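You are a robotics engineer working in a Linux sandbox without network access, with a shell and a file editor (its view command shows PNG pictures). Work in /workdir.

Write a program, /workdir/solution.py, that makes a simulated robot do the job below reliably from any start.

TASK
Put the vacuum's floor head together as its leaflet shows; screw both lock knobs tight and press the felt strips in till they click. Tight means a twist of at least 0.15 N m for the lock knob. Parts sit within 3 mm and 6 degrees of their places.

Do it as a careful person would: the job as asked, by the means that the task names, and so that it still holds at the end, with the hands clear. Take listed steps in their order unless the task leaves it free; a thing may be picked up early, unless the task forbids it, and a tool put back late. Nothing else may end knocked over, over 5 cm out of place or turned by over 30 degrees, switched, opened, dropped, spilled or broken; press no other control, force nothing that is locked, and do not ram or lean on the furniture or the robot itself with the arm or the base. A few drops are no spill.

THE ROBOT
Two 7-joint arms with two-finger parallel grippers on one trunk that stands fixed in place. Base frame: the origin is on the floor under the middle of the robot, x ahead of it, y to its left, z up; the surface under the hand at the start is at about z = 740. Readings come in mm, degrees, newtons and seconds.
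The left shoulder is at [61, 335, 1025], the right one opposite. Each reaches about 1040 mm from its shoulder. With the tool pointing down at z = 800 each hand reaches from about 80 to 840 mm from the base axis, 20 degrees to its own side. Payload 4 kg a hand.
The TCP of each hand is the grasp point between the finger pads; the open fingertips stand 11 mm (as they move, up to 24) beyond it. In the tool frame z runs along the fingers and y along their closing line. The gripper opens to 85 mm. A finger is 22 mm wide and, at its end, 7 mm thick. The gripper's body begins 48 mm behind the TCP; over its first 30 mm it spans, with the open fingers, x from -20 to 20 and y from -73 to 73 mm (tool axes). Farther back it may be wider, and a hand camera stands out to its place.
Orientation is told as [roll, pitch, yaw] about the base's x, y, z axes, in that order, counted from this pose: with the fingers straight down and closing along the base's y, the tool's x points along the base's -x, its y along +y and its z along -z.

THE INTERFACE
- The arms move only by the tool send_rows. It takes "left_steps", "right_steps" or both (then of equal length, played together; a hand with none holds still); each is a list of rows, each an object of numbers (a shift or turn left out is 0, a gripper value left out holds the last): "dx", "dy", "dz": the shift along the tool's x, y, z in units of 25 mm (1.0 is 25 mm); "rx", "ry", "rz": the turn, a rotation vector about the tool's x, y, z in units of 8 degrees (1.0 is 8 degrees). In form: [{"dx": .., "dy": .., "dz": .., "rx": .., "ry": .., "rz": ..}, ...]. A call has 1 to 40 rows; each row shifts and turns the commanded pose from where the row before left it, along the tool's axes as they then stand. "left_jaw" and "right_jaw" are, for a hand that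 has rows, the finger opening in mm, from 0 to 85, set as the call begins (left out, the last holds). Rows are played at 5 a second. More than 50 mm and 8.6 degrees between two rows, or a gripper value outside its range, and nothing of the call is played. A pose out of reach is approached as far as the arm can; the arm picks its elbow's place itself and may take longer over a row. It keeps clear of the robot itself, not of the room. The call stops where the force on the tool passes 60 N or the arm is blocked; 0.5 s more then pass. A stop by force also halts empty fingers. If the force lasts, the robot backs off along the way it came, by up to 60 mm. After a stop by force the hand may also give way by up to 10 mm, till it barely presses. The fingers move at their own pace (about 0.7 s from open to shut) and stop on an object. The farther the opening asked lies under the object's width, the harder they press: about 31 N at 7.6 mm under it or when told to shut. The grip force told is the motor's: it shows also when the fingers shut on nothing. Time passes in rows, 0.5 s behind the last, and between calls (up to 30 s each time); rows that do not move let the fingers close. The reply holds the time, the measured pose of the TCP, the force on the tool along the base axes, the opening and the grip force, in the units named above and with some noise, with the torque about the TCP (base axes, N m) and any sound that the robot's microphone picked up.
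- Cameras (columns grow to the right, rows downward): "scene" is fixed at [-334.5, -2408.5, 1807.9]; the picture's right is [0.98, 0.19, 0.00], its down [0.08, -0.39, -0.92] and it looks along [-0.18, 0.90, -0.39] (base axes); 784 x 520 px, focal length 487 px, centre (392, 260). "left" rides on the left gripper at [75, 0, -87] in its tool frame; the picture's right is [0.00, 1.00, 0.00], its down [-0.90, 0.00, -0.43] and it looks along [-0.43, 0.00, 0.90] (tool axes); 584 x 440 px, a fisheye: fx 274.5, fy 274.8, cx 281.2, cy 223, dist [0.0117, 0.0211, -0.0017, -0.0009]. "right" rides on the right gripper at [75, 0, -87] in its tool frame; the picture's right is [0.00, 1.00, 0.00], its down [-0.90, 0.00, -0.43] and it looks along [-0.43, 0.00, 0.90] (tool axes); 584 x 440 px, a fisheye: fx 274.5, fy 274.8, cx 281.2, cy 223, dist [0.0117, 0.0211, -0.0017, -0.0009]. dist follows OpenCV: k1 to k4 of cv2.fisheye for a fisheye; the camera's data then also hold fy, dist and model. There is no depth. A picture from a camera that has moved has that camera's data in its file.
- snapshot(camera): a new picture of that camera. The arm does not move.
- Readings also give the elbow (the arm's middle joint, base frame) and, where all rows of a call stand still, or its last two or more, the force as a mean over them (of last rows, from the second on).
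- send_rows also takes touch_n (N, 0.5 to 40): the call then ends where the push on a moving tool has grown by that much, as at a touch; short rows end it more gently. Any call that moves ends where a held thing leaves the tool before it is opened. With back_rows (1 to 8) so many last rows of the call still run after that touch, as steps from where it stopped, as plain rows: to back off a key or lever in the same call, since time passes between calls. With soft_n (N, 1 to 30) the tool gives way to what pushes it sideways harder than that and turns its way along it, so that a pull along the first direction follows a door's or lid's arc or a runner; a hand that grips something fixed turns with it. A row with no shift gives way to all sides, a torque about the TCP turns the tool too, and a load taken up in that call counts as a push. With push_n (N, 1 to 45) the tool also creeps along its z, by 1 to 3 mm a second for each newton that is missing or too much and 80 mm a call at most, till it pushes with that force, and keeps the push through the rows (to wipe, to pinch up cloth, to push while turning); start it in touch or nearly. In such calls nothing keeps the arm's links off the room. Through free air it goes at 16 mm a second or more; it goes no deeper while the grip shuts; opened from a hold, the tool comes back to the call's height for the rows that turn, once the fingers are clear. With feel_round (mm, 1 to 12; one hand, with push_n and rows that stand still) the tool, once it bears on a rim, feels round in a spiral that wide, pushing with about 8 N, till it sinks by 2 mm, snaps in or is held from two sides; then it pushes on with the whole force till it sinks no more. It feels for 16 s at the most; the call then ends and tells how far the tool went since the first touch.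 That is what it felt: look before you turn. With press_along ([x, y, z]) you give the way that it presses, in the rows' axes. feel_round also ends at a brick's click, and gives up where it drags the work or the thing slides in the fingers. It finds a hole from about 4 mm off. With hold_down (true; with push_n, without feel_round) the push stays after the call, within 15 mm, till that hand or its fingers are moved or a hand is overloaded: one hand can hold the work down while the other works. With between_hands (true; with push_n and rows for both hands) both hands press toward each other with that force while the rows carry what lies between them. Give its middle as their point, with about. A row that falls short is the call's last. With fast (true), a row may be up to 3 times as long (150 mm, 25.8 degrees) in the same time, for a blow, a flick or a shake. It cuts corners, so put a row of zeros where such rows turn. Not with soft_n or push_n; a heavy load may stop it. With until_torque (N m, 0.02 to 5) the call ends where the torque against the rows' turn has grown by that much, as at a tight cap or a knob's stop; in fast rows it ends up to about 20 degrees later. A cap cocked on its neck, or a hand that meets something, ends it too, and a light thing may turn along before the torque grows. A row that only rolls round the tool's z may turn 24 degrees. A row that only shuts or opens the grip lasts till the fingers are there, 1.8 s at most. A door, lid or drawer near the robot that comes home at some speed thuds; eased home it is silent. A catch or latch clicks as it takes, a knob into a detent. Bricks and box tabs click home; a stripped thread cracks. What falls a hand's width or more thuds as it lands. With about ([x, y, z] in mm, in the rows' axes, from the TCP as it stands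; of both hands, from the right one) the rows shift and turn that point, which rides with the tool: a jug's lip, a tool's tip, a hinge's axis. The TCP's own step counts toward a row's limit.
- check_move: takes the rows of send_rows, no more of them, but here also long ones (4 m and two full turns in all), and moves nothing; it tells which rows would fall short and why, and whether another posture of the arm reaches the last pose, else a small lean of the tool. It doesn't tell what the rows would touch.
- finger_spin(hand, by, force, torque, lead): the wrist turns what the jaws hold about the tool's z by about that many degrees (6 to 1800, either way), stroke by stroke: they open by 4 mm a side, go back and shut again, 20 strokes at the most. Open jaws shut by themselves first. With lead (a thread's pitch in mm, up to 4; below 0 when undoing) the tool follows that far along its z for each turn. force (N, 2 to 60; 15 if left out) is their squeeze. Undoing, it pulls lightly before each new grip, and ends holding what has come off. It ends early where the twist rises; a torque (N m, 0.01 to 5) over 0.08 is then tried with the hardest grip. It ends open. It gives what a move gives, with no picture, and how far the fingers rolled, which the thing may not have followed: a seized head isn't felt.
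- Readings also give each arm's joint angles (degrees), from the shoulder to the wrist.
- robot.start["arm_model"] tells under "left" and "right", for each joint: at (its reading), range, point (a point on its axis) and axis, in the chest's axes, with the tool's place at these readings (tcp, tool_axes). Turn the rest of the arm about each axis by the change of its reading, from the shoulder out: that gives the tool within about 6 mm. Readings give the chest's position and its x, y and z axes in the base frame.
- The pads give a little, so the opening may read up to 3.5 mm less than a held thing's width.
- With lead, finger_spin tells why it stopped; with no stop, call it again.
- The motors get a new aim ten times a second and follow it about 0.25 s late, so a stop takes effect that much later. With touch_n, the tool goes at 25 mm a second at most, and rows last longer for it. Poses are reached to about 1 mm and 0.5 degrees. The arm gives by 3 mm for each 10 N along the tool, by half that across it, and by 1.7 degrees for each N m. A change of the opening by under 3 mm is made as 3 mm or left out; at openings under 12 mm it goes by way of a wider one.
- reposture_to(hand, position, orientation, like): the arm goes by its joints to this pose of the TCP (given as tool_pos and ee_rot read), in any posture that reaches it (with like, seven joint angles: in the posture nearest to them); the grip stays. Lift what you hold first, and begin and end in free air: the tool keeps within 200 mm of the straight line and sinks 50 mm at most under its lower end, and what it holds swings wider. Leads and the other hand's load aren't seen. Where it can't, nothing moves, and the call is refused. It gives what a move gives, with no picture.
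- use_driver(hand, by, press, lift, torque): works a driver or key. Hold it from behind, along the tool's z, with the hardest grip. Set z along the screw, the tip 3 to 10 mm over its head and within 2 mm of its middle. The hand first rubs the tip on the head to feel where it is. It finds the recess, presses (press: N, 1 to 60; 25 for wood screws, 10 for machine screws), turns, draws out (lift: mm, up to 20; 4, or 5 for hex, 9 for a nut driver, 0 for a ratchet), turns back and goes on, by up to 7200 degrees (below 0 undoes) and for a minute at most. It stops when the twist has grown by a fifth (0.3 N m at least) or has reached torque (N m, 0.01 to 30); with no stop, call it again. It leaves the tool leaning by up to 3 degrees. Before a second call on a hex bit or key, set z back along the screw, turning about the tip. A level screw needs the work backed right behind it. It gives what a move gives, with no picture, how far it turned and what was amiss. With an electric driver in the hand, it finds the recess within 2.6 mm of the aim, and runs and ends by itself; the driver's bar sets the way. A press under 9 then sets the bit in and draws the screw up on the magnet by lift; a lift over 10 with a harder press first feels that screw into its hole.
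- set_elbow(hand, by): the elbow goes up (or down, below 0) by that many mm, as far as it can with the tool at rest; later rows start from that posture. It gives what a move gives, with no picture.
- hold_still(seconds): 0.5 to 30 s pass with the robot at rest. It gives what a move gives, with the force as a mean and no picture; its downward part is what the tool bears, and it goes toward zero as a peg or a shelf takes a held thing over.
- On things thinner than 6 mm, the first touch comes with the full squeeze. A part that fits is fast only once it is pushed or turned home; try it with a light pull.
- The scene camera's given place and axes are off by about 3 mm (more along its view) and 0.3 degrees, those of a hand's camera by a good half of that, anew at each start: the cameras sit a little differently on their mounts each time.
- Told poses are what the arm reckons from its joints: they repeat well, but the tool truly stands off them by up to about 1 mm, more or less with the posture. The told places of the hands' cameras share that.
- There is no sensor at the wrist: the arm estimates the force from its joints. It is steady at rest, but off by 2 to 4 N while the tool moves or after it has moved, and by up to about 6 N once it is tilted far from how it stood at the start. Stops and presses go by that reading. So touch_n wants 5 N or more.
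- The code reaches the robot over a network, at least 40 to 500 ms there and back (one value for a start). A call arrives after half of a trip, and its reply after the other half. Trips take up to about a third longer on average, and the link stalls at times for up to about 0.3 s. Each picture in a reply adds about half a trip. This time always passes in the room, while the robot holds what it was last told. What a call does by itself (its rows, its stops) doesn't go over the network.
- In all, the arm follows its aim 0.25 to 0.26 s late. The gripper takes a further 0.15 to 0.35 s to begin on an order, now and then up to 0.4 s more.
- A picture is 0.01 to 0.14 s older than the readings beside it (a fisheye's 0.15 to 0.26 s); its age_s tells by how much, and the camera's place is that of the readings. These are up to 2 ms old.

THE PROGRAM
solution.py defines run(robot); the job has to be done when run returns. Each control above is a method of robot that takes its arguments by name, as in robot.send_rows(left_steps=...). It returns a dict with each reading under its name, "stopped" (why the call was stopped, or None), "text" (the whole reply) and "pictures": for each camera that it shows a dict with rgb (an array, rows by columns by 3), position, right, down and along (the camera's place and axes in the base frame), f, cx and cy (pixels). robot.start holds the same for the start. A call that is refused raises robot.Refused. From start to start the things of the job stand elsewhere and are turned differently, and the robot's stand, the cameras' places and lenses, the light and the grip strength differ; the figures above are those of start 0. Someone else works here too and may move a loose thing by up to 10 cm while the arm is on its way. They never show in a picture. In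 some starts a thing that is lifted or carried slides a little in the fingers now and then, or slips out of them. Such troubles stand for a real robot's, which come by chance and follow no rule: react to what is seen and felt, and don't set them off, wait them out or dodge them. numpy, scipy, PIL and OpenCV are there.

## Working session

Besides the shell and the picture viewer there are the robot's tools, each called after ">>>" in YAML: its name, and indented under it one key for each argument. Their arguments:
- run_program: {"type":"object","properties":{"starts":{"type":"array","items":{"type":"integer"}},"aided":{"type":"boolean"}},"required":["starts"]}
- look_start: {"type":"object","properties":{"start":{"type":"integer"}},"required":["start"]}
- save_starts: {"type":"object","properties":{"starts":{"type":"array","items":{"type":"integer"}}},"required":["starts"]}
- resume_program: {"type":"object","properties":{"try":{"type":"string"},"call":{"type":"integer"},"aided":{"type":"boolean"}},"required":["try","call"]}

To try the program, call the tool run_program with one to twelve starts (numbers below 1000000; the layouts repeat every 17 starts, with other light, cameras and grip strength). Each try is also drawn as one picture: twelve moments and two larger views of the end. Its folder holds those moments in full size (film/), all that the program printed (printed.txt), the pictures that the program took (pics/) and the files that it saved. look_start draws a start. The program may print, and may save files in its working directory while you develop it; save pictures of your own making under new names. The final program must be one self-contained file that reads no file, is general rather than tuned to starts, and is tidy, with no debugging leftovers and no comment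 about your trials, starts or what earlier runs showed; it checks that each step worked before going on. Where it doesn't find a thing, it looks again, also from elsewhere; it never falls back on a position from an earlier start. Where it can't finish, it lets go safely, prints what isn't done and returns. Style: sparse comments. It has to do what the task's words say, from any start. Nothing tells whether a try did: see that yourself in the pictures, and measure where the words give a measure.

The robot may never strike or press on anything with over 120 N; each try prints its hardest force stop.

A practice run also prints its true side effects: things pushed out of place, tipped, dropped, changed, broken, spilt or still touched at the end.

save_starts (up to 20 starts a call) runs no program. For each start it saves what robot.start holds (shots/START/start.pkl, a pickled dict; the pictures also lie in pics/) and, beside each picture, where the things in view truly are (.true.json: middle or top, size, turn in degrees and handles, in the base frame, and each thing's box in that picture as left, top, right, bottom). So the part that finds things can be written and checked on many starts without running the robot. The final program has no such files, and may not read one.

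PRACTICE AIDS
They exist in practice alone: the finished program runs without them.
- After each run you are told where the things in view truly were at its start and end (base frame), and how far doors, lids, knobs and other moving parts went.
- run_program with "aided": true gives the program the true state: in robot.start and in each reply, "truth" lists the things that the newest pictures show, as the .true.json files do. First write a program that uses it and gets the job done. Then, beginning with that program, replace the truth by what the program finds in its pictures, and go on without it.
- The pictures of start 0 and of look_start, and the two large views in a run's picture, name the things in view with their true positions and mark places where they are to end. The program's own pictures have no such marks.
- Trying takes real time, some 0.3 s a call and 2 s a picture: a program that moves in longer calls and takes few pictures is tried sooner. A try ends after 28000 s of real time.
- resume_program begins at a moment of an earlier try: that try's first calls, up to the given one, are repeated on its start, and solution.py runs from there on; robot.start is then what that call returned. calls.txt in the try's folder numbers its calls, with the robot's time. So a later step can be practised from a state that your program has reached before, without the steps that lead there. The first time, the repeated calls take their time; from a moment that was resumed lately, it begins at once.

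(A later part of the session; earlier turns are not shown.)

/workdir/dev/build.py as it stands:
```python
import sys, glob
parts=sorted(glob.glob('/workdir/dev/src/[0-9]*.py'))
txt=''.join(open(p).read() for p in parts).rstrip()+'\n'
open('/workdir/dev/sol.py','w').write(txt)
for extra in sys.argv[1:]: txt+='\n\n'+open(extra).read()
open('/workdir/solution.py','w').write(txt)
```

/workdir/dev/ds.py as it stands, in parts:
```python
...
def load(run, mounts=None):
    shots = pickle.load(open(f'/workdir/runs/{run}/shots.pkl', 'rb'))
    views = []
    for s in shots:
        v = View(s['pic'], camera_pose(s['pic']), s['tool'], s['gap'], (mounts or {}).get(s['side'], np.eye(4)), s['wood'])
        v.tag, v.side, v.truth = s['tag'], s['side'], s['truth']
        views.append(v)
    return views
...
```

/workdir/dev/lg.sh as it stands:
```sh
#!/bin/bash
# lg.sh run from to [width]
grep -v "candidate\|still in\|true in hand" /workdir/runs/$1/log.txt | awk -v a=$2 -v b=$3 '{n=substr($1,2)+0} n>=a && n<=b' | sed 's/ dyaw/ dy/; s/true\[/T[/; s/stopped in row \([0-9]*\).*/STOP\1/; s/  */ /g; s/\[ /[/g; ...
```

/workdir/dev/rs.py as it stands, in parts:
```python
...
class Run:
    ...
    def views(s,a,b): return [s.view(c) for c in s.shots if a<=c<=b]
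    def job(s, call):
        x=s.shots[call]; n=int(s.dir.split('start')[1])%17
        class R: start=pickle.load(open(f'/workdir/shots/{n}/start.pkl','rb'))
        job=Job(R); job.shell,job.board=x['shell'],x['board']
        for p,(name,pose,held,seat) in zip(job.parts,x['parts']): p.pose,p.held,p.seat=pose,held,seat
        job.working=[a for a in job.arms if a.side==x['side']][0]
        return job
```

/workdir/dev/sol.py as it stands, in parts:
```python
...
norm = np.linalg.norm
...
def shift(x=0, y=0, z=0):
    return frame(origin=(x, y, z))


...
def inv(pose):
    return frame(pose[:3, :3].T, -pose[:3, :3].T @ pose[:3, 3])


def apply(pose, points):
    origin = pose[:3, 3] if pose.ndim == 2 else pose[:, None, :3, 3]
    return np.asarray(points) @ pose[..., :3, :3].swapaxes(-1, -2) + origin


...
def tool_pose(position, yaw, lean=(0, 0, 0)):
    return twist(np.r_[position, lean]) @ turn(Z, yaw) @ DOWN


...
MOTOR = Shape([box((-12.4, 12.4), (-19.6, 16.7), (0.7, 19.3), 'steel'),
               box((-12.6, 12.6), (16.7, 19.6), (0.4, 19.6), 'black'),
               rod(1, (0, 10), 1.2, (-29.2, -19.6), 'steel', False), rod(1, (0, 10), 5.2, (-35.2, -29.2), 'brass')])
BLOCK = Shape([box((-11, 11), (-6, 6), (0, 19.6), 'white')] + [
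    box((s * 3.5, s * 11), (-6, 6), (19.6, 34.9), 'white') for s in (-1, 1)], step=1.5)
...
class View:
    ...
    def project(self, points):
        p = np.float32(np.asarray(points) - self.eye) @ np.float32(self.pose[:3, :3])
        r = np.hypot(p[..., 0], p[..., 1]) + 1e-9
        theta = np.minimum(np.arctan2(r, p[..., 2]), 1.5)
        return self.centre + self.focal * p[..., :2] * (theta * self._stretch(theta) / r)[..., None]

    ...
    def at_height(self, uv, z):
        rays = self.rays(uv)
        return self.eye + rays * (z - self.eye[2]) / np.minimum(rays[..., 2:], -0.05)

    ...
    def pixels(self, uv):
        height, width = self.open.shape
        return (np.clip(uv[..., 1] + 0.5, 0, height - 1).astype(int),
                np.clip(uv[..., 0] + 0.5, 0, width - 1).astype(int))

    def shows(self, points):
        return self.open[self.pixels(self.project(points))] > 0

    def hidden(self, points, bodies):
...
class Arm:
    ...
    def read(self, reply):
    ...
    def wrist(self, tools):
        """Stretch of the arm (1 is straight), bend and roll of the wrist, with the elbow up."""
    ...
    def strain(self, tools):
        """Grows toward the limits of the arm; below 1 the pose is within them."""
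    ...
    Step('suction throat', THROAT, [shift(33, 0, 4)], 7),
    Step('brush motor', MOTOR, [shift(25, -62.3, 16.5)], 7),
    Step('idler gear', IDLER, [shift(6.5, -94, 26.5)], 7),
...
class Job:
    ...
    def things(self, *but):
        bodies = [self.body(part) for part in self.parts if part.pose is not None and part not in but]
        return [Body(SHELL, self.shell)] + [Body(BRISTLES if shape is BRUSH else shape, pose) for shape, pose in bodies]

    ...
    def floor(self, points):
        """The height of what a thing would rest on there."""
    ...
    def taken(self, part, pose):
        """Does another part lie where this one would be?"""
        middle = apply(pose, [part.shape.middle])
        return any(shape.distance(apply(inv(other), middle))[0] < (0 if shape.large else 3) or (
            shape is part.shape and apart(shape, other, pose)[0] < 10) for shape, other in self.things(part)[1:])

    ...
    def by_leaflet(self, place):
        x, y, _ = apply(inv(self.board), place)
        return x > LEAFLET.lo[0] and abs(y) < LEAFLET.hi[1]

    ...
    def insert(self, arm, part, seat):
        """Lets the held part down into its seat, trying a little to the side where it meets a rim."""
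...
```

```bash
cd /workdir/dev; cat > t_spots2.py <<'EOF'
from rs import *
import re as _re
def patches(shape, views, others, grids, colours, board, mask):
    points = grids.reshape(-1, 3)
    total, seen = np.zeros((len(colours),len(points))), 0.7
    for view in views:
        open_ = view.shows(points) & (norm(points - view.eye, axis=1) < 430)
        open_[open_] = ~view.hidden(points[open_], others)
        uv=view.project(points)
        if mask: open_ &= apply(inv(board), view.at_height(uv, board[2,3]-11))[:,0] > -190
        for k,cs in enumerate(colours):
            odds=np.max([view.odds(c) for c in cs],axis=0)
            total[k] += open_ * (odds[view.pixels(uv)] + 1) / 2
        seen = seen + open_
    cell=4
    for t in total:
        ps = np.array([cv2.GaussianBlur(share, (0, 0), 5 / cell) - cv2.GaussianBlur(share, (0, 0), shape.radius / cell) for share in np.float32(t / seen).reshape(grids.shape[:3])])
        patch, layer = ps.max(0), ps.argmax(0)
        peaks = np.argwhere((patch == cv2.dilate(patch, np.ones((7, 7)))) & (patch > 0.03))
        yield [(grids[layer[i, j], i, j],patch[i,j]) for i, j in sorted(peaks, key=lambda p: -patch[tuple(p)])[:30]]
COL=[('bright',),('grey',),('bright','grey','brass'),('steel','grey','brass'),('steel','grey','brass','black')]
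for run in sys.argv[1:]:
    r=Run(run); first=sorted(glob.glob(r.dir+'/state_*.pkl'))[0]; c0=int(first[-7:-4])
    st=pickle.load(open(first,'rb')); vs=r.views(0,c0); job=r.job(max(c for c in r.shots if c<=c0))
    mounts={a['side']:(a['mount'],a['offset']) for a in st['arms']}
    vs=[v for v in vs if not np.allclose(v.shot['mount'],np.eye(4))]
    job.shell,job.board=st['shell'],st['board']
    for p,q in zip(job.parts,st['parts']): p.pose=None if p.shape in (MOTOR,BLOCK) else q['pose']
    truth=[t for v in vs for t in v.truth if t['name']=='brush motor'][0]; c=np.array(truth['centre'],float)
    part=job.parts[1]
    grid = apply(job.board, np.dstack([*np.mgrid[-200:260:4, -540:540:4], np.zeros((115, 270))])); grid[..., 2] = job.floor(grid)
    out=[]
    for res in patches(MOTOR,vs,job.things(),np.array([grid+h*Z for h in (6,22)]),COL,job.board,True):
        res=[(p,s) for p,s in res if not job.taken(part, shift(*p - MOTOR.middle)) and not job.by_leaflet(p)]
        k=next((k for k,(p,s) in enumerate(res) if norm((p-c)[:2])<22),-1)
        out.append('%2d %.2f/%.2f'%(k,res[k][1] if k>=0 else 0,res[min(4,len(res)-1)][1]))
    print(run,len(vs),'tilt',truth['tilt'],' | '.join(out),flush=True)
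EOF
export OMP_NUM_THREADS=1; (python3 t_spots2.py $(cd ../runs; ls -d 018_*) > /tmp/o1 2>&1 & python3 t_spots2.py $(cd ../runs; ls -d 019_*) > /tmp/o2 2>&1; wait); cat /tmp/o1 /tmp/o2
```

```text
Traceback (most recent call last):
  File "/workdir/dev/t_spots2.py", line 29, in <module>
    truth=[t for v in vs for t in v.truth if t['name']=='brush motor'][0]; c=np.array(truth['centre'],float)
                                  ^^^^^^^
AttributeError: 'View' object has no attribute 'truth'
Traceback (most recent call last):
  File "/workdir/dev/t_spots2.py", line 29, in <module>
    truth=[t for v in vs for t in v.truth if t['name']=='brush motor'][0]; c=np.array(truth['centre'],float)
                                  ^^^^^^^
AttributeError: 'View' object has no attribute 'truth'
```

```bash
cd /workdir/dev; sed -i 's/for t in v.truth if/for t in v.shot["truth"] if/' t_spots2.py; export OMP_NUM_THREADS=1; (python3 t_spots2.py $(cd ../runs; ls -d 018_*) > /tmp/o1 2>&1 & python3 t_spots2.py $(cd ../runs; ls -d 019_*) > /tmp/o2 2>&1; wait); cat /tmp/o1 /tmp/o2
```

```text
018_start68 12 tilt 15  1 0.61/0.39 |  0 0.66/0.44 |  0 0.65/0.46 |  0 0.64/0.42 |  0 0.63/0.40
018_start69 12 tilt 0  1 0.64/0.43 |  0 0.63/0.48 |  1 0.62/0.47 |  0 0.60/0.45 |  0 0.60/0.42
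018_start70 12 tilt 0  0 0.64/0.42 |  0 0.63/0.45 |  0 0.64/0.42 |  0 0.60/0.41 |  0 0.60/0.40
Traceback (most recent call last):
  File "/workdir/dev/t_spots2.py", line 29, in <module>
    truth=[t for v in vs for t in v.shot["truth"] if t['name']=='brush motor'][0]; c=np.array(truth['centre'],float)
          ~~~~~~~~~~~~~~~~~~~~~~~~~~~~~~~~~~~~~~~~~~~~~~~~~~~~~~~~~~~~~~~~~~~~^^^
IndexError: list index out of range
019_start71 12 tilt 0  0 0.68/0.40 |  0 0.66/0.47 |  0 0.67/0.47 |  0 0.63/0.45 |  0 0.62/0.41
019_start72 12 tilt 0  0 0.71/0.44 |  0 0.64/0.48 |  0 0.67/0.48 |  0 0.63/0.45 |  0 0.63/0.44
019_start73 12 tilt 0  1 0.64/0.43 |  0 0.64/0.49 |  1 0.62/0.49 |  0 0.60/0.46 |  0 0.59/0.44
019_start78 12 tilt 0  1 0.67/0.44 |  0 0.59/0.47 |  1 0.65/0.47 |  0 0.63/0.45 |  0 0.63/0.44
019_start79 12 tilt 25  4 0.40/0.40 |  1 0.60/0.46 |  1 0.60/0.45 |  1 0.58/0.43 |  1 0.57/0.42
019_start82 12 tilt 32  2 0.55/0.48 |  0 0.52/0.48 |  2 0.55/0.49 |  1 0.53/0.47 |  1 0.52/0.44
019_start83 12 tilt 29  1 0.59/0.44 |  0 0.61/0.44 |  1 0.61/0.44 |  1 0.60/0.43 |  1 0.59/0.42
019_start91 12 tilt 0  1 0.62/0.43 |  0 0.67/0.48 |  0 0.66/0.47 |  0 0.62/0.45 |  0 0.61/0.43
```

```bash
cd /workdir/dev; sed -e 's/^COL=.*/COL=[("bright",),("white",),("bright","grey"),("white","grey")]/' -e "s/'brush motor'/'bearing block'/; s/patches(MOTOR/patches(BLOCK/; s/MOTOR.middle/BLOCK.middle/; s/job.parts\[1\]/job.parts[3]/" t_spots2.py > t_spots3.py; python3 - <<'EOF'
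import re
for f in ('t_spots2.py','t_spots3.py'):
    s=open(f).read()
    s=s.replace("    truth=[t for v in vs for t in v.shot[\"truth\"] if","    if not any(v.shot['truth'] for v in vs): continue\n    truth=[t for v in r.views(0,c0) for t in v.shot[\"truth\"] if")
    open(f,'w').write(s)
EOF
export OMP_NUM_THREADS=1; (python3 t_spots2.py $(cd ../runs; ls -d 018_* | tail -4) > /tmp/o1 2>&1; python3 t_spots3.py $(cd ../runs; ls -d 018_* | grep -v 74) >> /tmp/o1 2>&1 & python3 t_spots3.py $(cd ../runs; ls -d 019_*) > /tmp/o2 2>&1; wait); cat /tmp/o1 /tmp/o2; bash lg.sh 019_start91 690 830 170
```

```text
018_start77 12 tilt 0  0 0.65/0.39 |  0 0.67/0.46 |  0 0.65/0.46 |  0 0.63/0.43 |  0 0.63/0.41
018_start81 12 tilt 0  0 0.66/0.46 |  0 0.61/0.44 |  0 0.62/0.46 |  0 0.60/0.45 |  0 0.59/0.44
018_start84 12 tilt 0  0 0.69/0.44 |  0 0.66/0.47 |  0 0.65/0.46 |  0 0.61/0.43 |  0 0.60/0.42
018_start68 12 tilt 0  0 0.56/0.33 |  0 0.55/0.27 |  1 0.54/0.37 |  1 0.55/0.37
018_start69 12 tilt 90  2 0.51/0.37 |  2 0.50/0.29 |  2 0.51/0.38 |  2 0.50/0.37
018_start70 12 tilt 0  2 0.52/0.34 |  2 0.51/0.30 |  2 0.53/0.36 |  2 0.51/0.35
018_start77 12 tilt 0  2 0.50/0.32 |  1 0.52/0.27 |  2 0.50/0.39 |  2 0.51/0.38
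018_start81 12 tilt 0  0 0.56/0.38 |  0 0.56/0.36 |  0 0.55/0.38 |  0 0.56/0.37
018_start84 12 tilt 0  0 0.59/0.37 |  0 0.59/0.33 |  0 0.57/0.39 |  0 0.57/0.39
019_start71 12 tilt 0  0 0.59/0.34 |  0 0.59/0.30 |  0 0.58/0.40 |  0 0.59/0.39
019_start72 12 tilt 0  2 0.58/0.38 |  0 0.57/0.34 |  0 0.57/0.41 |  0 0.57/0.40
019_start73 12 tilt 0  0 0.57/0.35 |  0 0.55/0.29 |  0 0.55/0.40 |  0 0.55/0.39
019_start78 12 tilt 0  0 0.59/0.37 |  0 0.59/0.34 |  0 0.59/0.39 |  0 0.59/0.38
019_start79 12 tilt 0  0 0.58/0.34 |  0 0.58/0.27 |  0 0.57/0.39 |  0 0.58/0.38
019_start82 12 tilt 0  0 0.59/0.40 |  0 0.58/0.38 |  0 0.56/0.40 |  0 0.56/0.40
019_start83 12 tilt 0  2 0.48/0.38 |  1 0.47/0.35 |  2 0.48/0.37 |  2 0.47/0.37
019_start91 12 tilt 0  1 0.54/0.36 |  1 0.54/0.28 |  2 0.54/0.40 |  2 0.54/0.39
#690 gripped 25.90 37.10 [0.39 -0.08 0.01 0.02 -0.05 0.19]
#692 in hand lock knob @[456.2 235.7 748.9] y-104.8 err[-1.8 -1.29 -0.18] dy 1.2 tilt 1/0 T[458, 237, 755] [-0.13 -0.39 0.] 0.46
#697 in hand lock knob @[494.1 106.6 819.3] y-150.1 err[-1.86 -0.4 -0.78] dy 1.9 T[496, 107, 826] [-0.07 0.07 -0.06 -0.03 0.17 -0.] 0.63 0.63
#697 shell [0.65 -0.58 0.28 -0.09 0.07 -0.05] 0.65 @[446.8 7.4 751.3] y-0.3 err[-2.2 -1.8 0.29] dy -0.3 T[490, 9, 778]
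#702 down (0 0) 9.73 [0.26 0.03] STOP10
#703 down again 6.23 [0.86 1.23]
#704 reply finger_spin ['fingers rolled: 890.0', 'strokes: 6']
#704 spin 890.00 [495.7 107.9 826.9]
#705 reply finger_spin ['fingers rolled: 720.0', 'strokes: 5']
#705 spin 720.00 [494.2 108.5 827.2]
#706 reply finger_spin ['fingers rolled: 552.0', 'strokes: 5', 'stopped: the grip shut on nothing']
#706 stop the grip shut on nothing
#706 spin 552.00 the grip shut on nothing [494.7 107.4 830.5]
#706 TROUBLE the lock knob did not get tight
#706 ==== UPSET lock knob real 1976
#720 hunt at lock knob @[495.7 -78.3 810.2] y0.0 err[0.72 12.69 15.13] dy 55.0 T[495, -91, 801]
#733 searched lock knob @[493.8 -92.3 794.5] y-153.1 err[-1.21 -1.28 -0.58] dy 81.9 T[495, -91, 801] (0.81 0.81 5926.87)
#733 hunt at lock knob @[495.1 109.7 810.2] y0.0 err[-0.87 0.69 15.13] dy -17.0 T[496, 109, 801]
#746 searched lock knob @[494.5 107.6 795.3] y-23.8 err[-1.46 -1.45 0.24] dy -40.8 T[496, 109, 801] (0.81 0.78 6102.46)
#754 review [-1.33 0.12 -0.43 0.02 0.06 0.12] [-1.16 0.19 -0.04 0.06 0.08 0.22] 0.69 @[445.6 7.6 751.1] y-0.1 err[-1.32 -1.46 0.03] dy -0.1 T[488, 9, 778]
#754 ==== GO lock knob real 2061
#762 refined lock knob @[494.6 107.5 794.8] y-23.8 err[-1.43 -1.46 -0.29] dy -40.8 T[496, 109, 801] (0.93 0.76 4625.34)
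#763 plan lock knob True left 25.40 49.40 0.19 0.02 0.00 0.00 [493.74 107.56 794.09]
#767 before grip lock knob @[494.4 106.9 794.1] y-23.8 err[-1.61 -2.1 -1.02] dy -40.8 T[496, 109, 801] 0.90 0.75 1673.57 [0.66 0.17]
#773 at grip [-0.02 0.8 -0.26 0.12 0.02 -0.04] None
#774 gripped 25.70 36.80 [-0.01 0.57 0.14 -0.38 0.02 -0.04]
#775 reply finger_spin ['fingers rolled: 1.0', 'strokes: 2', 'stopped: the twist at the wrist rose to the torque asked for']
#775 stop the twist at the wrist rose to the torque asked for
#775 spin 1.00 the twist at the wrist rose to the torque asked for [493.6 106.5 821.1]
#776 reply finger_spin ['fingers rolled: 1.0', 'strokes: 2', 'stopped: the twist at the wrist rose to the torque asked for']
#776 stop the twist at the wrist rose to the torque asked for
#782 shell [0.03 -0.54 -0.02 -0.02 0.03 0.12] 0.62 @[445.7 7.1 751.1] y0.1 err[-1.31 -1.87 0.04] dy 0.1 T[488, 9, 778]
#782 ==== GO felt strip real 2144
#790 refined felt strip @[349.7 232.2 749.1] y-18.7 err[-1.27 -0.85 -0.21] dy 0.3 T[351, 233, 754] (0.82 0.94 5941.67)
#791 plan felt strip True left 11.70 35.70 0.32 0.04 0.00 0.00 [462.76 -50.9 794.]
#795 before grip felt strip @[350. 232.1 748.6] y-18.5 err[-1. -0.85 -0.72] dy 0.5 T[351, 233, 754] 0.92 0.91 1467.70 [0.26 0.22]
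#801 at grip [0.06 -0.41 0.12 0.05 -0.02 -0.25] None
#802 gripped 11.90 26.40 [0.03 -0.19 0.02 0.05 -0.02 -0.25]
#804 in hand felt strip @[350.2 231.9 748.8] y-18.8 err[-0.82 -1.08 -0.51] dy 0.2 T[351, 233, 754] [0.43 -0.21 0.] 0.89
#809 in hand felt strip @[461.6 -51.2 813.9] y179.9 err[-1.39 -1.16 -0.43] dy -0.1 T[463, -50, 819] [0.05 -0.16 -0.1 -0.02 0.06 -0.12] 0.86 0.86
#809 shell [-0.96 0.73 0.25 0.05 0.01 -0.14] 0.62 @[444.7 7.8 751.3] y-0.1 err[-2.27 -1.27 0.25] dy -0.1 T[488, 9, 778]
#814 down (0 0) 1.73 [0.31 -0.31] STOP10
#823 reply send_rows ['heard: snap']
#823 pressed 1.00 -0.60 True
#828 shell [-0.84 -0.36 -0.02 0.09 -0.01 -0.32] 0.57 @[443.9 7.4 751.2] y-0.4 err[-2.11 -0.9 0.18] dy -0.4 T[487, 8, 778]
#828 ==== GO felt strip real 2218
```

```bash
cd /workdir/runs; for d in 018_* 019_*; do echo -n "$d: "; grep " spin " $d/log.txt | sed 's/the twist at the wrist rose to the torque asked for/TQ/; s/.*spin //; s/\.00//; s/  */ /g' | tr '\n' ';'; echo; done; cd ../dev; grep -n "REFUSED" ../runs/019_start91/log.txt | cut -c1-260; awk '{n=substr($1,2)+0} n>=696 && n<=712' ../runs/019_start91/trace.txt | cut -c1-230
```

```text
018_start68: 880 [500. 14.7 825.8];900 [500.2 14.1 822.5];373 TQ [500.1 13.6 821.6];870 [500.5 213.8 825.5];900 [500.6 213.8 823.1];399 TQ [500.9 213.8 822.2];
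018_start69: 790 [642.63 -42.19 825.61];900 [642.93 -43.49 824.11];450 TQ [642.43 -43.09 822.51];850 [645. 156.8 825.6];890 [644.7 156.2 822.7];424 TQ [645.6 156.3 821.4];
018_start70: 770 [596.5 -40.8 826.9];900 [595.8 -40.8 825.6];476 TQ [595.3 -41. 825.3];850 [598.7 159.5 827.9];720 [597.8 159.5 827.5];578 TQ [597.9 159.4 826.7];
018_start74: 880 [498.5 -91. 825.1];890 [498.9 -90.2 824.1];399 TQ [498. -90.3 823.3];890 [495.7 109.7 826.1];720 [495.8 109.5 823.6];553 TQ [496.4 108.6 822.3];
018_start76: 990 [498.21 -41.3 825.25];720 [498.71 -41.6 823.25];450 TQ [498.61 -42. 822.75];950 [498.11 158.5 826.05];900 [497.51 159.1 823.35];296 TQ [496.81 158.8 822.65];
018_start77: 960 [646.25 -39.98 825.81];730 [646.85 -39.98 823.81];476 TQ [646.05 -39.58 822.51];850 [646.5 160.5 825.8];710 [646.7 160.8 824.7];604 TQ [646.7 160.5 824.2];
018_start81: 850 [542.32 -40.36 826.79];720 [543.42 -40.56 824.99];720 [543.02 -40.46 823.49];11 TQ [542.72 -40.56 823.79];940 [544.82 159.54 825.09];720 [544.22 159.74 823.79];502 TQ [542.62 159.34 822.39];
018_start84: 940 [444.2 -42.1 825.8];710 [445.9 -42.2 823.9];502 TQ [444.5 -42. 822.5];790 [445. 156.9 825.5];900 [444.7 156.4 822.5];476 TQ [443.9 157.5 821.8];
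019_start71: 1000 [496.52 -89.52 825.12];720 [495.92 -89.22 823.82];450 TQ [495.92 -89.62 822.92];960 [495.42 110.98 826.02];720 [494.12 111.28 824.62];476 TQ [495.42 111.08 823.52];
019_start72: 990 [547.74 -90.68 827.3 ];720 [546.94 -90.58 825.8 ];434 TQ [547.34 -90.88 825. ];950 [546.54 108.92 826.8 ];720 [547.44 109.12 824. ];476 TQ [547.34 108.82 822.5 ];
019_start73: 900 [595.3 62. 825.1];900 [595.9 61.8 822.9];361 TQ [595.5 61.8 821.8];1030 [595.8 261.8 826.1];720 [595.7 262.1 824.3];406 TQ [595.5 262.6 822.5];
019_start78: 880 [590.4 10.1 825.5];710 [591. 10.7 824.2];553 TQ [590.5 10.8 822.6];870 [596.3 211.6 824.5];720 [595.4 211.6 822.9];553 TQ [595.3 210.6 822.1];
019_start79: 
019_start82: 840 [548.53 10.31 825.72];720 [547.13 9.31 824.02];604 TQ [547.83 9.71 822.62];840 [547.1 208.6 827.1];890 [546.8 208.9 827.4];431 TQ [546.7 209.1 827. ];
019_start83: 780 [545.6 -41.7 826.2];720 [545.7 -41.6 825. ];656 TQ [546.8 -40.9 824. ];870 [547.1 158.6 824. ];890 [547.6 159.4 822.1];399 TQ [547.3 159.3 820.8];
019_start91: 870 [494.9 -90.7 826.4];900 [494.8 -91.7 826. ];399 TQ [494.8 -91.6 826.4];890 [495.7 107.9 826.9];720 [494.2 108.5 827.2];552 the grip shut on nothing [494.7 107.4 830.5];1 TQ [493.6 106.5 821.1];
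106:#352 t617    REFUSED reposture_to it found no way there; nothing moved
110:#356 t622    REFUSED reposture_to it found no way there; nothing moved
114:#360 t628    REFUSED reposture_to it found no way there; nothing moved
118:#364 t633    REFUSED reposture_to it found no way there; nothing moved
#698 left 1 to [494.94 107.17 843.87] aim [0. 0. 0.] at [ 0.26  0.03 -0.17] [ 0.01 -0.05 -0.22] lag [0. 0. 0.] F [0.2, -0.3, 1.2] q [ 20.  38. -10.  94.   8.  49.  26.] 
#699 left 1 to [494.76 107.14 840.98] aim [0. 0. 0.] at [-0.26 -0.04 -0.38] [-0.07 -0.14  0.03] lag [-0.07  0.17 -0.12] F [1.0, -1.3, 1.6] q [ 20.  38. -10.  95.   8.  48.  26.] 
#700 left 1 to [495.07 107.19 838.17] aim [0. 0. 0.] at [ 0.13 -0.09 -0.27] [-0.12 -0.21  0.15] lag [ 0.05 -0.12 -0.3 ] F [1.1, -0.3, 1.1] q [ 20.  38. -10.  94.   8.  48.  26.] 
#701 left 1 to [494.89 107.23 835.15] aim [0. 0. 0.] at [ 0.21 -0.23 -0.15] [-0.18 -0.29 -0.12] lag [-0.08  0.01 -0.28] F [1.0, -0.4, 0.7] q [ 20.  38. -10.  95.   9.  48.  26.] 
#702 left 14 to [494.78 107.35 822.05] aim [ 0.07 -0.08  8.55] at [ 0.42 -0.15  8.55] [-0.23 -0.36 -0.38] lag [-0.24  0.05 -0.19] F [1.4, 0.2, 2.7] q [ 20.  39. -10.  95.   9.  47.  26.] STOP
#703 left 10 to [494.86 107.27 820.87] aim [0.   0.   6.23] at [0.94 1.13 6.23] [ 0.14  0.11 -0.18] lag [-0.24  0.05 -0.19] F [0.9, 2.3, 2.8] q [ 20.  39. -10.  94.   9.  47.  26.] STOP
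#708 left 7 to [494.5  107.49 860.5 ] aim [0. 0. 0.] at [-0.3  -0.09 -0.2 ] [0. 0. 0.] lag [-0.24  0.05 -0.19] F [0.3, 0.8, 0.1] q [ 16.  37. -17.  94.  13.  51.  31.] 
#710 left 9 to [482.27 113.35 958.63] aim [0. 0. 0.] at [-0.27  0.35  0.07] [ 0.18  0.13 -0.08] lag [-0.24  0.05 -0.19] F [-1.2, -0.9, -0.7] q [22. 27. -8. 88.  4. 66. -3.] 
```

```bash
cd /workdir/dev; bash lg.sh 019_start91 270 372 200; awk '{n=substr($1,2)+0} n>=290 && n<=372' ../runs/019_start91/trace.txt | sed 's/aim.*q / q /; s/  */ /g' | cut -c1-130; python3 - <<'EOF'
import pickle
s=pickle.load(open('/workdir/shots/6/start.pkl','rb'))
print(s['arm_model']['right']['range'], s['arm_model']['left']['range'])
EOF
```

```text
#274 refined bearing block @[296.2 191.5 748.8] y-25.5 err[-1.84 -0.49 0.29] dy -0.5 T[298, 192, 766] (0.51 0.71 2968.06)
#275 plan bearing block True right 22 46 0.25 0.10 0.00 0.00 [430.05 -100.86 754.76]
#279 before grip bearing block @[296.1 191.2 748.6] y-25.7 err[-1.8 -0.79 0.08] dy -0.7 T[298, 192, 766] 0.73 0.77 1517.27 [0.3 0.33]
#285 at grip [-0.51 -0.23 0.31 0.2 -0.02 -0.06] None
#286 gripped 21.90 37.10 [-0.16 0.48 -0.39 -0.1 -0.02 0.44]
#288 in hand bearing block @[296.2 191.3 748.8] y154.8 err[-1.64 -0.8 -0.71] dy -0.2 tilt 1/0 T[298, 192, 767] [-0.28 -0.46 0.] 0.79
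#293 in hand bearing block @[431.2 -100.8 799.1] y-179.8 err[-0.91 -0.98 0.5] dy 0.2 tilt 1/0 T[432, -100, 816] [0.2 -0.09 -0.09 -0.26 0.75 0.01] 0.75 0.75
#293 shell [-0.25 0.09 0.09 0.03 -0. -0.03] 0.74 @[447.5 9.3 750.9] y0.1 err[-1.51 -0.65 -0.15] dy 0.1 T[490, 10, 778]
#298 down (0 0) 0.24 [-0.4 0.09] STOP20
#304 shell [0.01 0.08 0.1 0.04 -0.01 0.02] 0.72 @[447.5 9.3 750.9] y0.2 err[-1.5 -0.57 -0.1] dy 0.2 T[490, 10, 778]
#304 ==== GO bearing block real 707
#312 refined bearing block @[273.8 230.7 739.8] y-17.7 err[-2.17 -0.27 0.25] dy -0.7 T[276, 231, 757] (0.38 0.76 2345.19)
#316 searched bearing block @[274. 230.8 739.4] y-17.9 err[-2.03 -0.2 -0.12] dy -0.9 T[276, 231, 757] (0.39 0.74 3758.47)
#317 plan bearing block True right 22 46 0.25 0.06 0.00 0.00 [429.2 119.27 754.82]
#321 before grip bearing block @[273.9 230.1 739.6] y-17.4 err[-1.99 -0.96 0.09] dy -0.4 T[276, 231, 757] 0.88 0.75 1367.79 [0.76 0.55]
#327 at grip [-0.03 0.96 0.1 -0.07 0.08 -0.08] None
#328 gripped 21.90 36.60 [0.04 0.84 0. -0.07 -0.42 -0.08]
#330 in hand bearing block @[273.7 230.1 739.7] y-17.5 err[-2.05 -0.89 -0.86] dy -0.5 tilt 1/0 T[276, 231, 758] [-0. -0.39 -0.] 0.78
#335 in hand bearing block @[429.5 118.5 797.9] y0.1 err[-1.42 -1.35 -0.68] dy 0.1 tilt 1/0 T[431, 120, 816] [-0.12 -0.19 0.15 -0.16 -0.3 0.02] 0.69 0.69
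#335 shell [-0.11 -0.49 0.08 -0.03 0.01 0.06] 0.77 @[447.4 8.8 750.9] y0.2 err[-1.61 -1.01 -0.11] dy 0.2 T[490, 10, 778]
#340 down (0 0) -0.14 [-0.66 -0.26] STOP20
#346 shell [0.02 0.01 -0.08 -0.03 0.04 -0.07] 0.76 @[447.4 8.8 750.8] y0.1 err[-1.57 -1.04 -0.26] dy 0.1 T[490, 10, 778]
#346 ==== GO brush roll real 772
#351 check right hand would fall short: row 18 (row 18: joint 6, 7 at its end (1 is at the shoulder); short by 1.0 mm and 7.0 degrees; another posture of the arm reaches the last pose)
#352 REFUSED reposture_to it found no way there; nothing moved
#352 TROUBLE the right arm cannot change its posture: it found no way there; nothing moved
#352 ==== UPSET brush roll real 781
#355 check right hand would fall short: row 17, 18, 19, 20 (row 17: joint 6, 7 at its end (1 is at the shoulder); short by 34.0 mm and 1.0 degrees; another posture of the arm reaches the last pose)
#356 REFUSED reposture_to it found no way there; nothing moved
#356 TROUBLE the right arm cannot change its posture: it found no way there; nothing moved
#356 ==== UPSET brush roll real 785
#359 check right hand would fall short: row 17, 18, 19, 20 (row 17: joint 6, 7 at its end (1 is at the shoulder); short by 34.0 mm and 1.0 degrees; another posture of the arm reaches the last pose)
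#360 REFUSED reposture_to it found no way there; nothing moved
#360 TROUBLE the right arm cannot change its posture: it found no way there; nothing moved
#360 ==== UPSET brush roll real 789
#363 check right hand would fall short: row 17, 18, 19, 20 (row 17: joint 6, 7 at its end (1 is at the shoulder); short by 34.0 mm and 1.0 degrees; another posture of the arm reaches the last pose)
#364 REFUSED reposture_to it found no way there; nothing moved
#364 TROUBLE the right arm cannot change its posture: it found no way there; nothing moved
#364 ==== UPSET brush roll real 793
#367 check right hand would fall short: row 17, 18, 19, 20 (row 17: joint 6, 7 at its end (1 is at the shoulder); short by 34.0 mm and 1.0 degrees; another posture of the arm reaches the last pose)
#291 right 19 to [430.41 -99.84 850.34] q [ 10. 36. -33. 104. 26. 48. 35.] 
#294 right 1 to [430.36 -99.52 847.27] q [ 10. 36. -33. 103. 26. 49. 34.] 
#295 right 2 to [429.8 -99.23 838.85] q [ 11. 37. -32. 104. 27. 48. 34.] 
#296 right 2 to [429.8 -99.23 829.97] q [ 11. 38. -31. 104. 27. 46. 33.] 
#297 right 2 to [429.45 -99.36 821.53] q [ 12. 39. -31. 105. 28. 45. 32.] 
#298 right 20 to [429.66 -99.15 801.71] q [ 13. 40. -30. 105. 29. 43. 32.] STOP
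#300 right 7 to [429.69 -98.79 836.51] q [ 11. 37. -32. 104. 27. 47. 34.] 
#302 right 2 to [429.69 -98.79 836.51] q [ 11. 37. -32. 104. 27. 47. 34.] 
#306 right 13 to [267.91 185.58 837.62] q [ 76. 34. 12. 119. 42. -11. 18.] 
#310 right 20 to [254.99 203.93 837.62] q [ 74. 36. 7. 103. -11. 19. -50.] 
#314 right 40 to [257.59 201.79 837.62] q [ 55. 37. -20. 116. 125. 14. 89.] 
#319 right 32 to [273.17 228.35 830.78] q [ 93. 59. 55. 70. 133. -73. -148.] 
#323 right 6 to [273.42 227.53 805.6 ] q [ 93. 61. 54. 71. 131. -71. -146.] 
#324 right 1 to [273.4 227.54 800.6 ] q [ 93. 61. 54. 72. 131. -70. -146.] 
#325 right 1 to [273.07 227.87 797.02] q [ 93. 62. 54. 72. 131. -70. -146.] 
#326 right 1 to [273.08 227.86 793.95] q [ 93. 62. 53. 72. 131. -70. -146.] 
#327 right 1 to [272.8 228.06 792.36] q [ 93. 62. 53. 72. 130. -69. -146.] 
#331 right 4 to [272.8 228.06 806.36] q [ 93. 61. 54. 72. 131. -70. -146.] 
#333 right 14 to [429.45 116.69 850.79] q [ 75. 55. 52. 74. 137. -71. -111.] 
#336 right 1 to [429.52 116.14 847.95] q [ 75. 54. 52. 75. 136. -70. -111.] 
#337 right 2 to [430.05 116.67 839.25] q [ 75. 55. 52. 75. 136. -69. -110.] 
#338 right 2 to [429.6 116.64 830.84] q [ 74. 56. 51. 75. 136. -69. -110.] 
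#339 right 2 to [429.43 116.47 822.04] q [ 75. 56. 51. 77. 135. -67. -110.] 
#340 right 20 to [429.82 116.72 802.14] q [ 75. 57. 50. 77. 134. -66. -109.] STOP
#342 right 7 to [429.7 116.27 836.84] q [ 75. 55. 52. 76. 136. -69. -110.] 
#344 right 2 to [429.7 116.27 836.84] q [ 75. 55. 52. 75. 136. -69. -110.] 
#348 right 15 to [ 566.39 -267.91 871.16] q [ 39. 48. 58. 89. 137. -68. -85.] 
#352 right 21 to [ 280. -600. 1030.] q [ 14. 33. 101. 104. 147. -84. -137.] 
#354 right 7 to [ 280.05 -600.06 1059.91] q [ 15. 32. 103. 99. 149. -88. -139.] 
#356 right 3 to [ 280. -600. 1030.] q [ 13. 34. 101. 103. 147. -85. -137.] 
#358 right 7 to [ 280.52 -600.58 1059.81] q [ 15. 32. 103. 99. 149. -89. -139.] 
#360 right 3 to [ 280. -600. 1030.] q [ 14. 33. 100. 104. 148. -84. -138.] 
#362 right 7 to [ 280.04 -600. 1060. ] q [ 15. 32. 103. 99. 149. -89. -140.] 
#364 right 3 to [ 280. -600. 1030.] q [ 14. 33. 101. 104. 147. -84. -137.] 
#366 right 7 to [ 279.98 -599.98 1060. ] q [ 15. 32. 103. 99. 149. -89. -139.] 
#368 right 3 to [ 280. -600. 1030.] q [ 14. 33. 101. 104. 147. -84. -137.] 
#371 right 22 to [433.95 21.45 914.96] q [ 25. 38. -31. 82. 21. 65. -89.] 
[[-175.0, 175.0], [-126.0, 126.0], [-175.0, 175.0], [2.0, 145.0], [-175.0, 175.0], [-117.0, 117.0], [-175.0, 175.0]] [[-175.0, 175.0], [-126.0, 126.0], [-175.0, 175.0], [2.0, 145.0], [-175.0, 175.0], [-117.0, 117.0], [-175.0, 175.0]]
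```

```bash
cd /workdir/dev; cat > /tmp/t.py <<'EOF'
import sys; sys.path.insert(0,'/workdir/dev')
from rs import *
r=Run('019_start91'); job=r.job(312)
for arm in job.arms:
    print(arm.side, arm.shoulder, arm.upper, arm.fore, arm.hand)
    for p in [(273,228,792),(296,191,800),(260,100,792),(260,0,792),(260,330,792),(330,230,792),(330,100,792),(400,230,792)]:
        ts=np.array([tool_pose(p,y) for y in range(0,360,30)])
        s=arm.strain(ts); k=s.argmin()
        print(p, np.array(arm.wrist(ts[k])), '%.2f'%s[k])
EOF
python3 /tmp/t.py; cat t_trace.py; cat mkresume.py restore.py
```

```text
left [  56.87  334.62 1024.7 ] 420.8570573105314 314.4285542415128 309.5
(273, 228, 792) [ 0.34 16.71 50.95] 1.17
(296, 191, 800) [  0.4   22.05 -32.46] 0.82
(260, 100, 792) [ 0.43 23.59 41.76] 0.57
(260, 0, 792) [ 0.54 31.92 70.7 ] 0.14
(260, 330, 792) [  0.3   13.19 -28.13] 1.50
(330, 230, 792) [ 0.41 21.79 67.24] 0.72
(330, 100, 792) [ 0.5  28.65 25.99] 0.29
(400, 230, 792) [  0.5   28.51 -10.44] 0.29
right [  59.63 -335.28 1024.7 ] 420.7713247065566 314.4757303658595 309.50008077543373
(273, 228, 792) [   0.83   57.65 -132.08] 1.01
(296, 191, 800) [   0.79   54.87 -134.52] 0.77
(260, 100, 792) [  0.66  41.58 139.95] 0.57
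(260, 0, 792) [ 0.54 31.85 49.75] 0.14
(260, 330, 792) [   0.95   75.73 -162.6 ] 1.51
(330, 230, 792) [   0.86   61.53 -137.99] 0.77
(330, 100, 792) [  0.7   45.52 131.05] 0.26
(400, 230, 792) [  0.9   67.59 124.97] 0.44
import re,sys,glob,numpy as np
np.set_printoptions(precision=2,suppress=True,linewidth=200)
for run in sorted(glob.glob('/workdir/runs/%s_start*'%sys.argv[1])):
    rows=[]
    for l in open(run+'/trace.txt'):
        m=re.match(r'#(\d+) (\w+) (\d+) to \[(.*?)\] aim \[(.*?)\] at \[(.*?)\] \[(.*?)\]',l)
        if 'STOP' not in l and int(m[3])>6: rows.append([int(m[1]),m[2]=='left',*map(float,m[6].split()),*map(float,m[7].split())])
    r=np.array(rows); e=r[r[:,0]<100]; late=r[r[:,0]>300]
    print(run[-7:],'early rms',np.sqrt((e[:,2:]**2).mean(0)),'late rms',np.sqrt((late[:,2:]**2).mean(0)),'max %.1f'%np.linalg.norm(late[:,2:5],axis=1).max())
import sys, base64
# usage: mkresume.py state.pkl body.py  -> builds solution.py that restores the job and calls _go(job)
state=base64.b64encode(open(sys.argv[1],'rb').read()).decode()
open('/tmp/e_resume.py','w').write(open('/workdir/dev/restore.py').read()+'''
import base64 as _b64
_STATE = _pk.loads(_b64.b64decode(%r))
def _restore(robot):
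    job = Job.__new__(Job); _S.job = job; job.arms = []
    for d in _STATE['arms']:
        a = Arm.__new__(Arm); a.__dict__.update(d); a.robot = robot; job.arms.append(a)
    _fill(job, _STATE)
    r = robot.hold_still(seconds=0.5)
    for a in job.arms: a.read(r)
    return job
def _main(robot): _go(_restore(robot))
def _go(job):
    try:
        if _STATE['upset']: job.free_hand()
        job.assemble()
    except (Trouble, Failure) as reason: print('Stopped', reason)
    job.finish()
'''%state+(open(sys.argv[2]).read() if len(sys.argv)>2 else ''))
import subprocess; subprocess.run(['python3','/workdir/dev/build.py','/workdir/dev/e_log.py','/tmp/e_resume.py'])
def _fill(job, state):
    job.parts = [Part(step) for step in STEPS for _ in step.seats]
    arms = {a.side: a for a in job.arms}
    for p, d in zip(job.parts, state['parts']):
        d = dict(d)
        if state.get('version'):
            d['seat'] = None if d['seat'] is None else p.step.seats[d['seat']]
            d['shunned'] = [(arms[s], q, c) for s, q, c in d['shunned']]
        elif d['seat'] is not None: d['seat'] = min(p.step.seats, key=lambda s: norm((s - d['seat'])[:3, 3]))
        vars(p).update({k: v for k, v in d.items() if k in vars(p)})
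    job.shell, job.board, job.working = state['shell'], state['board'], arms.get(state['working'])
```

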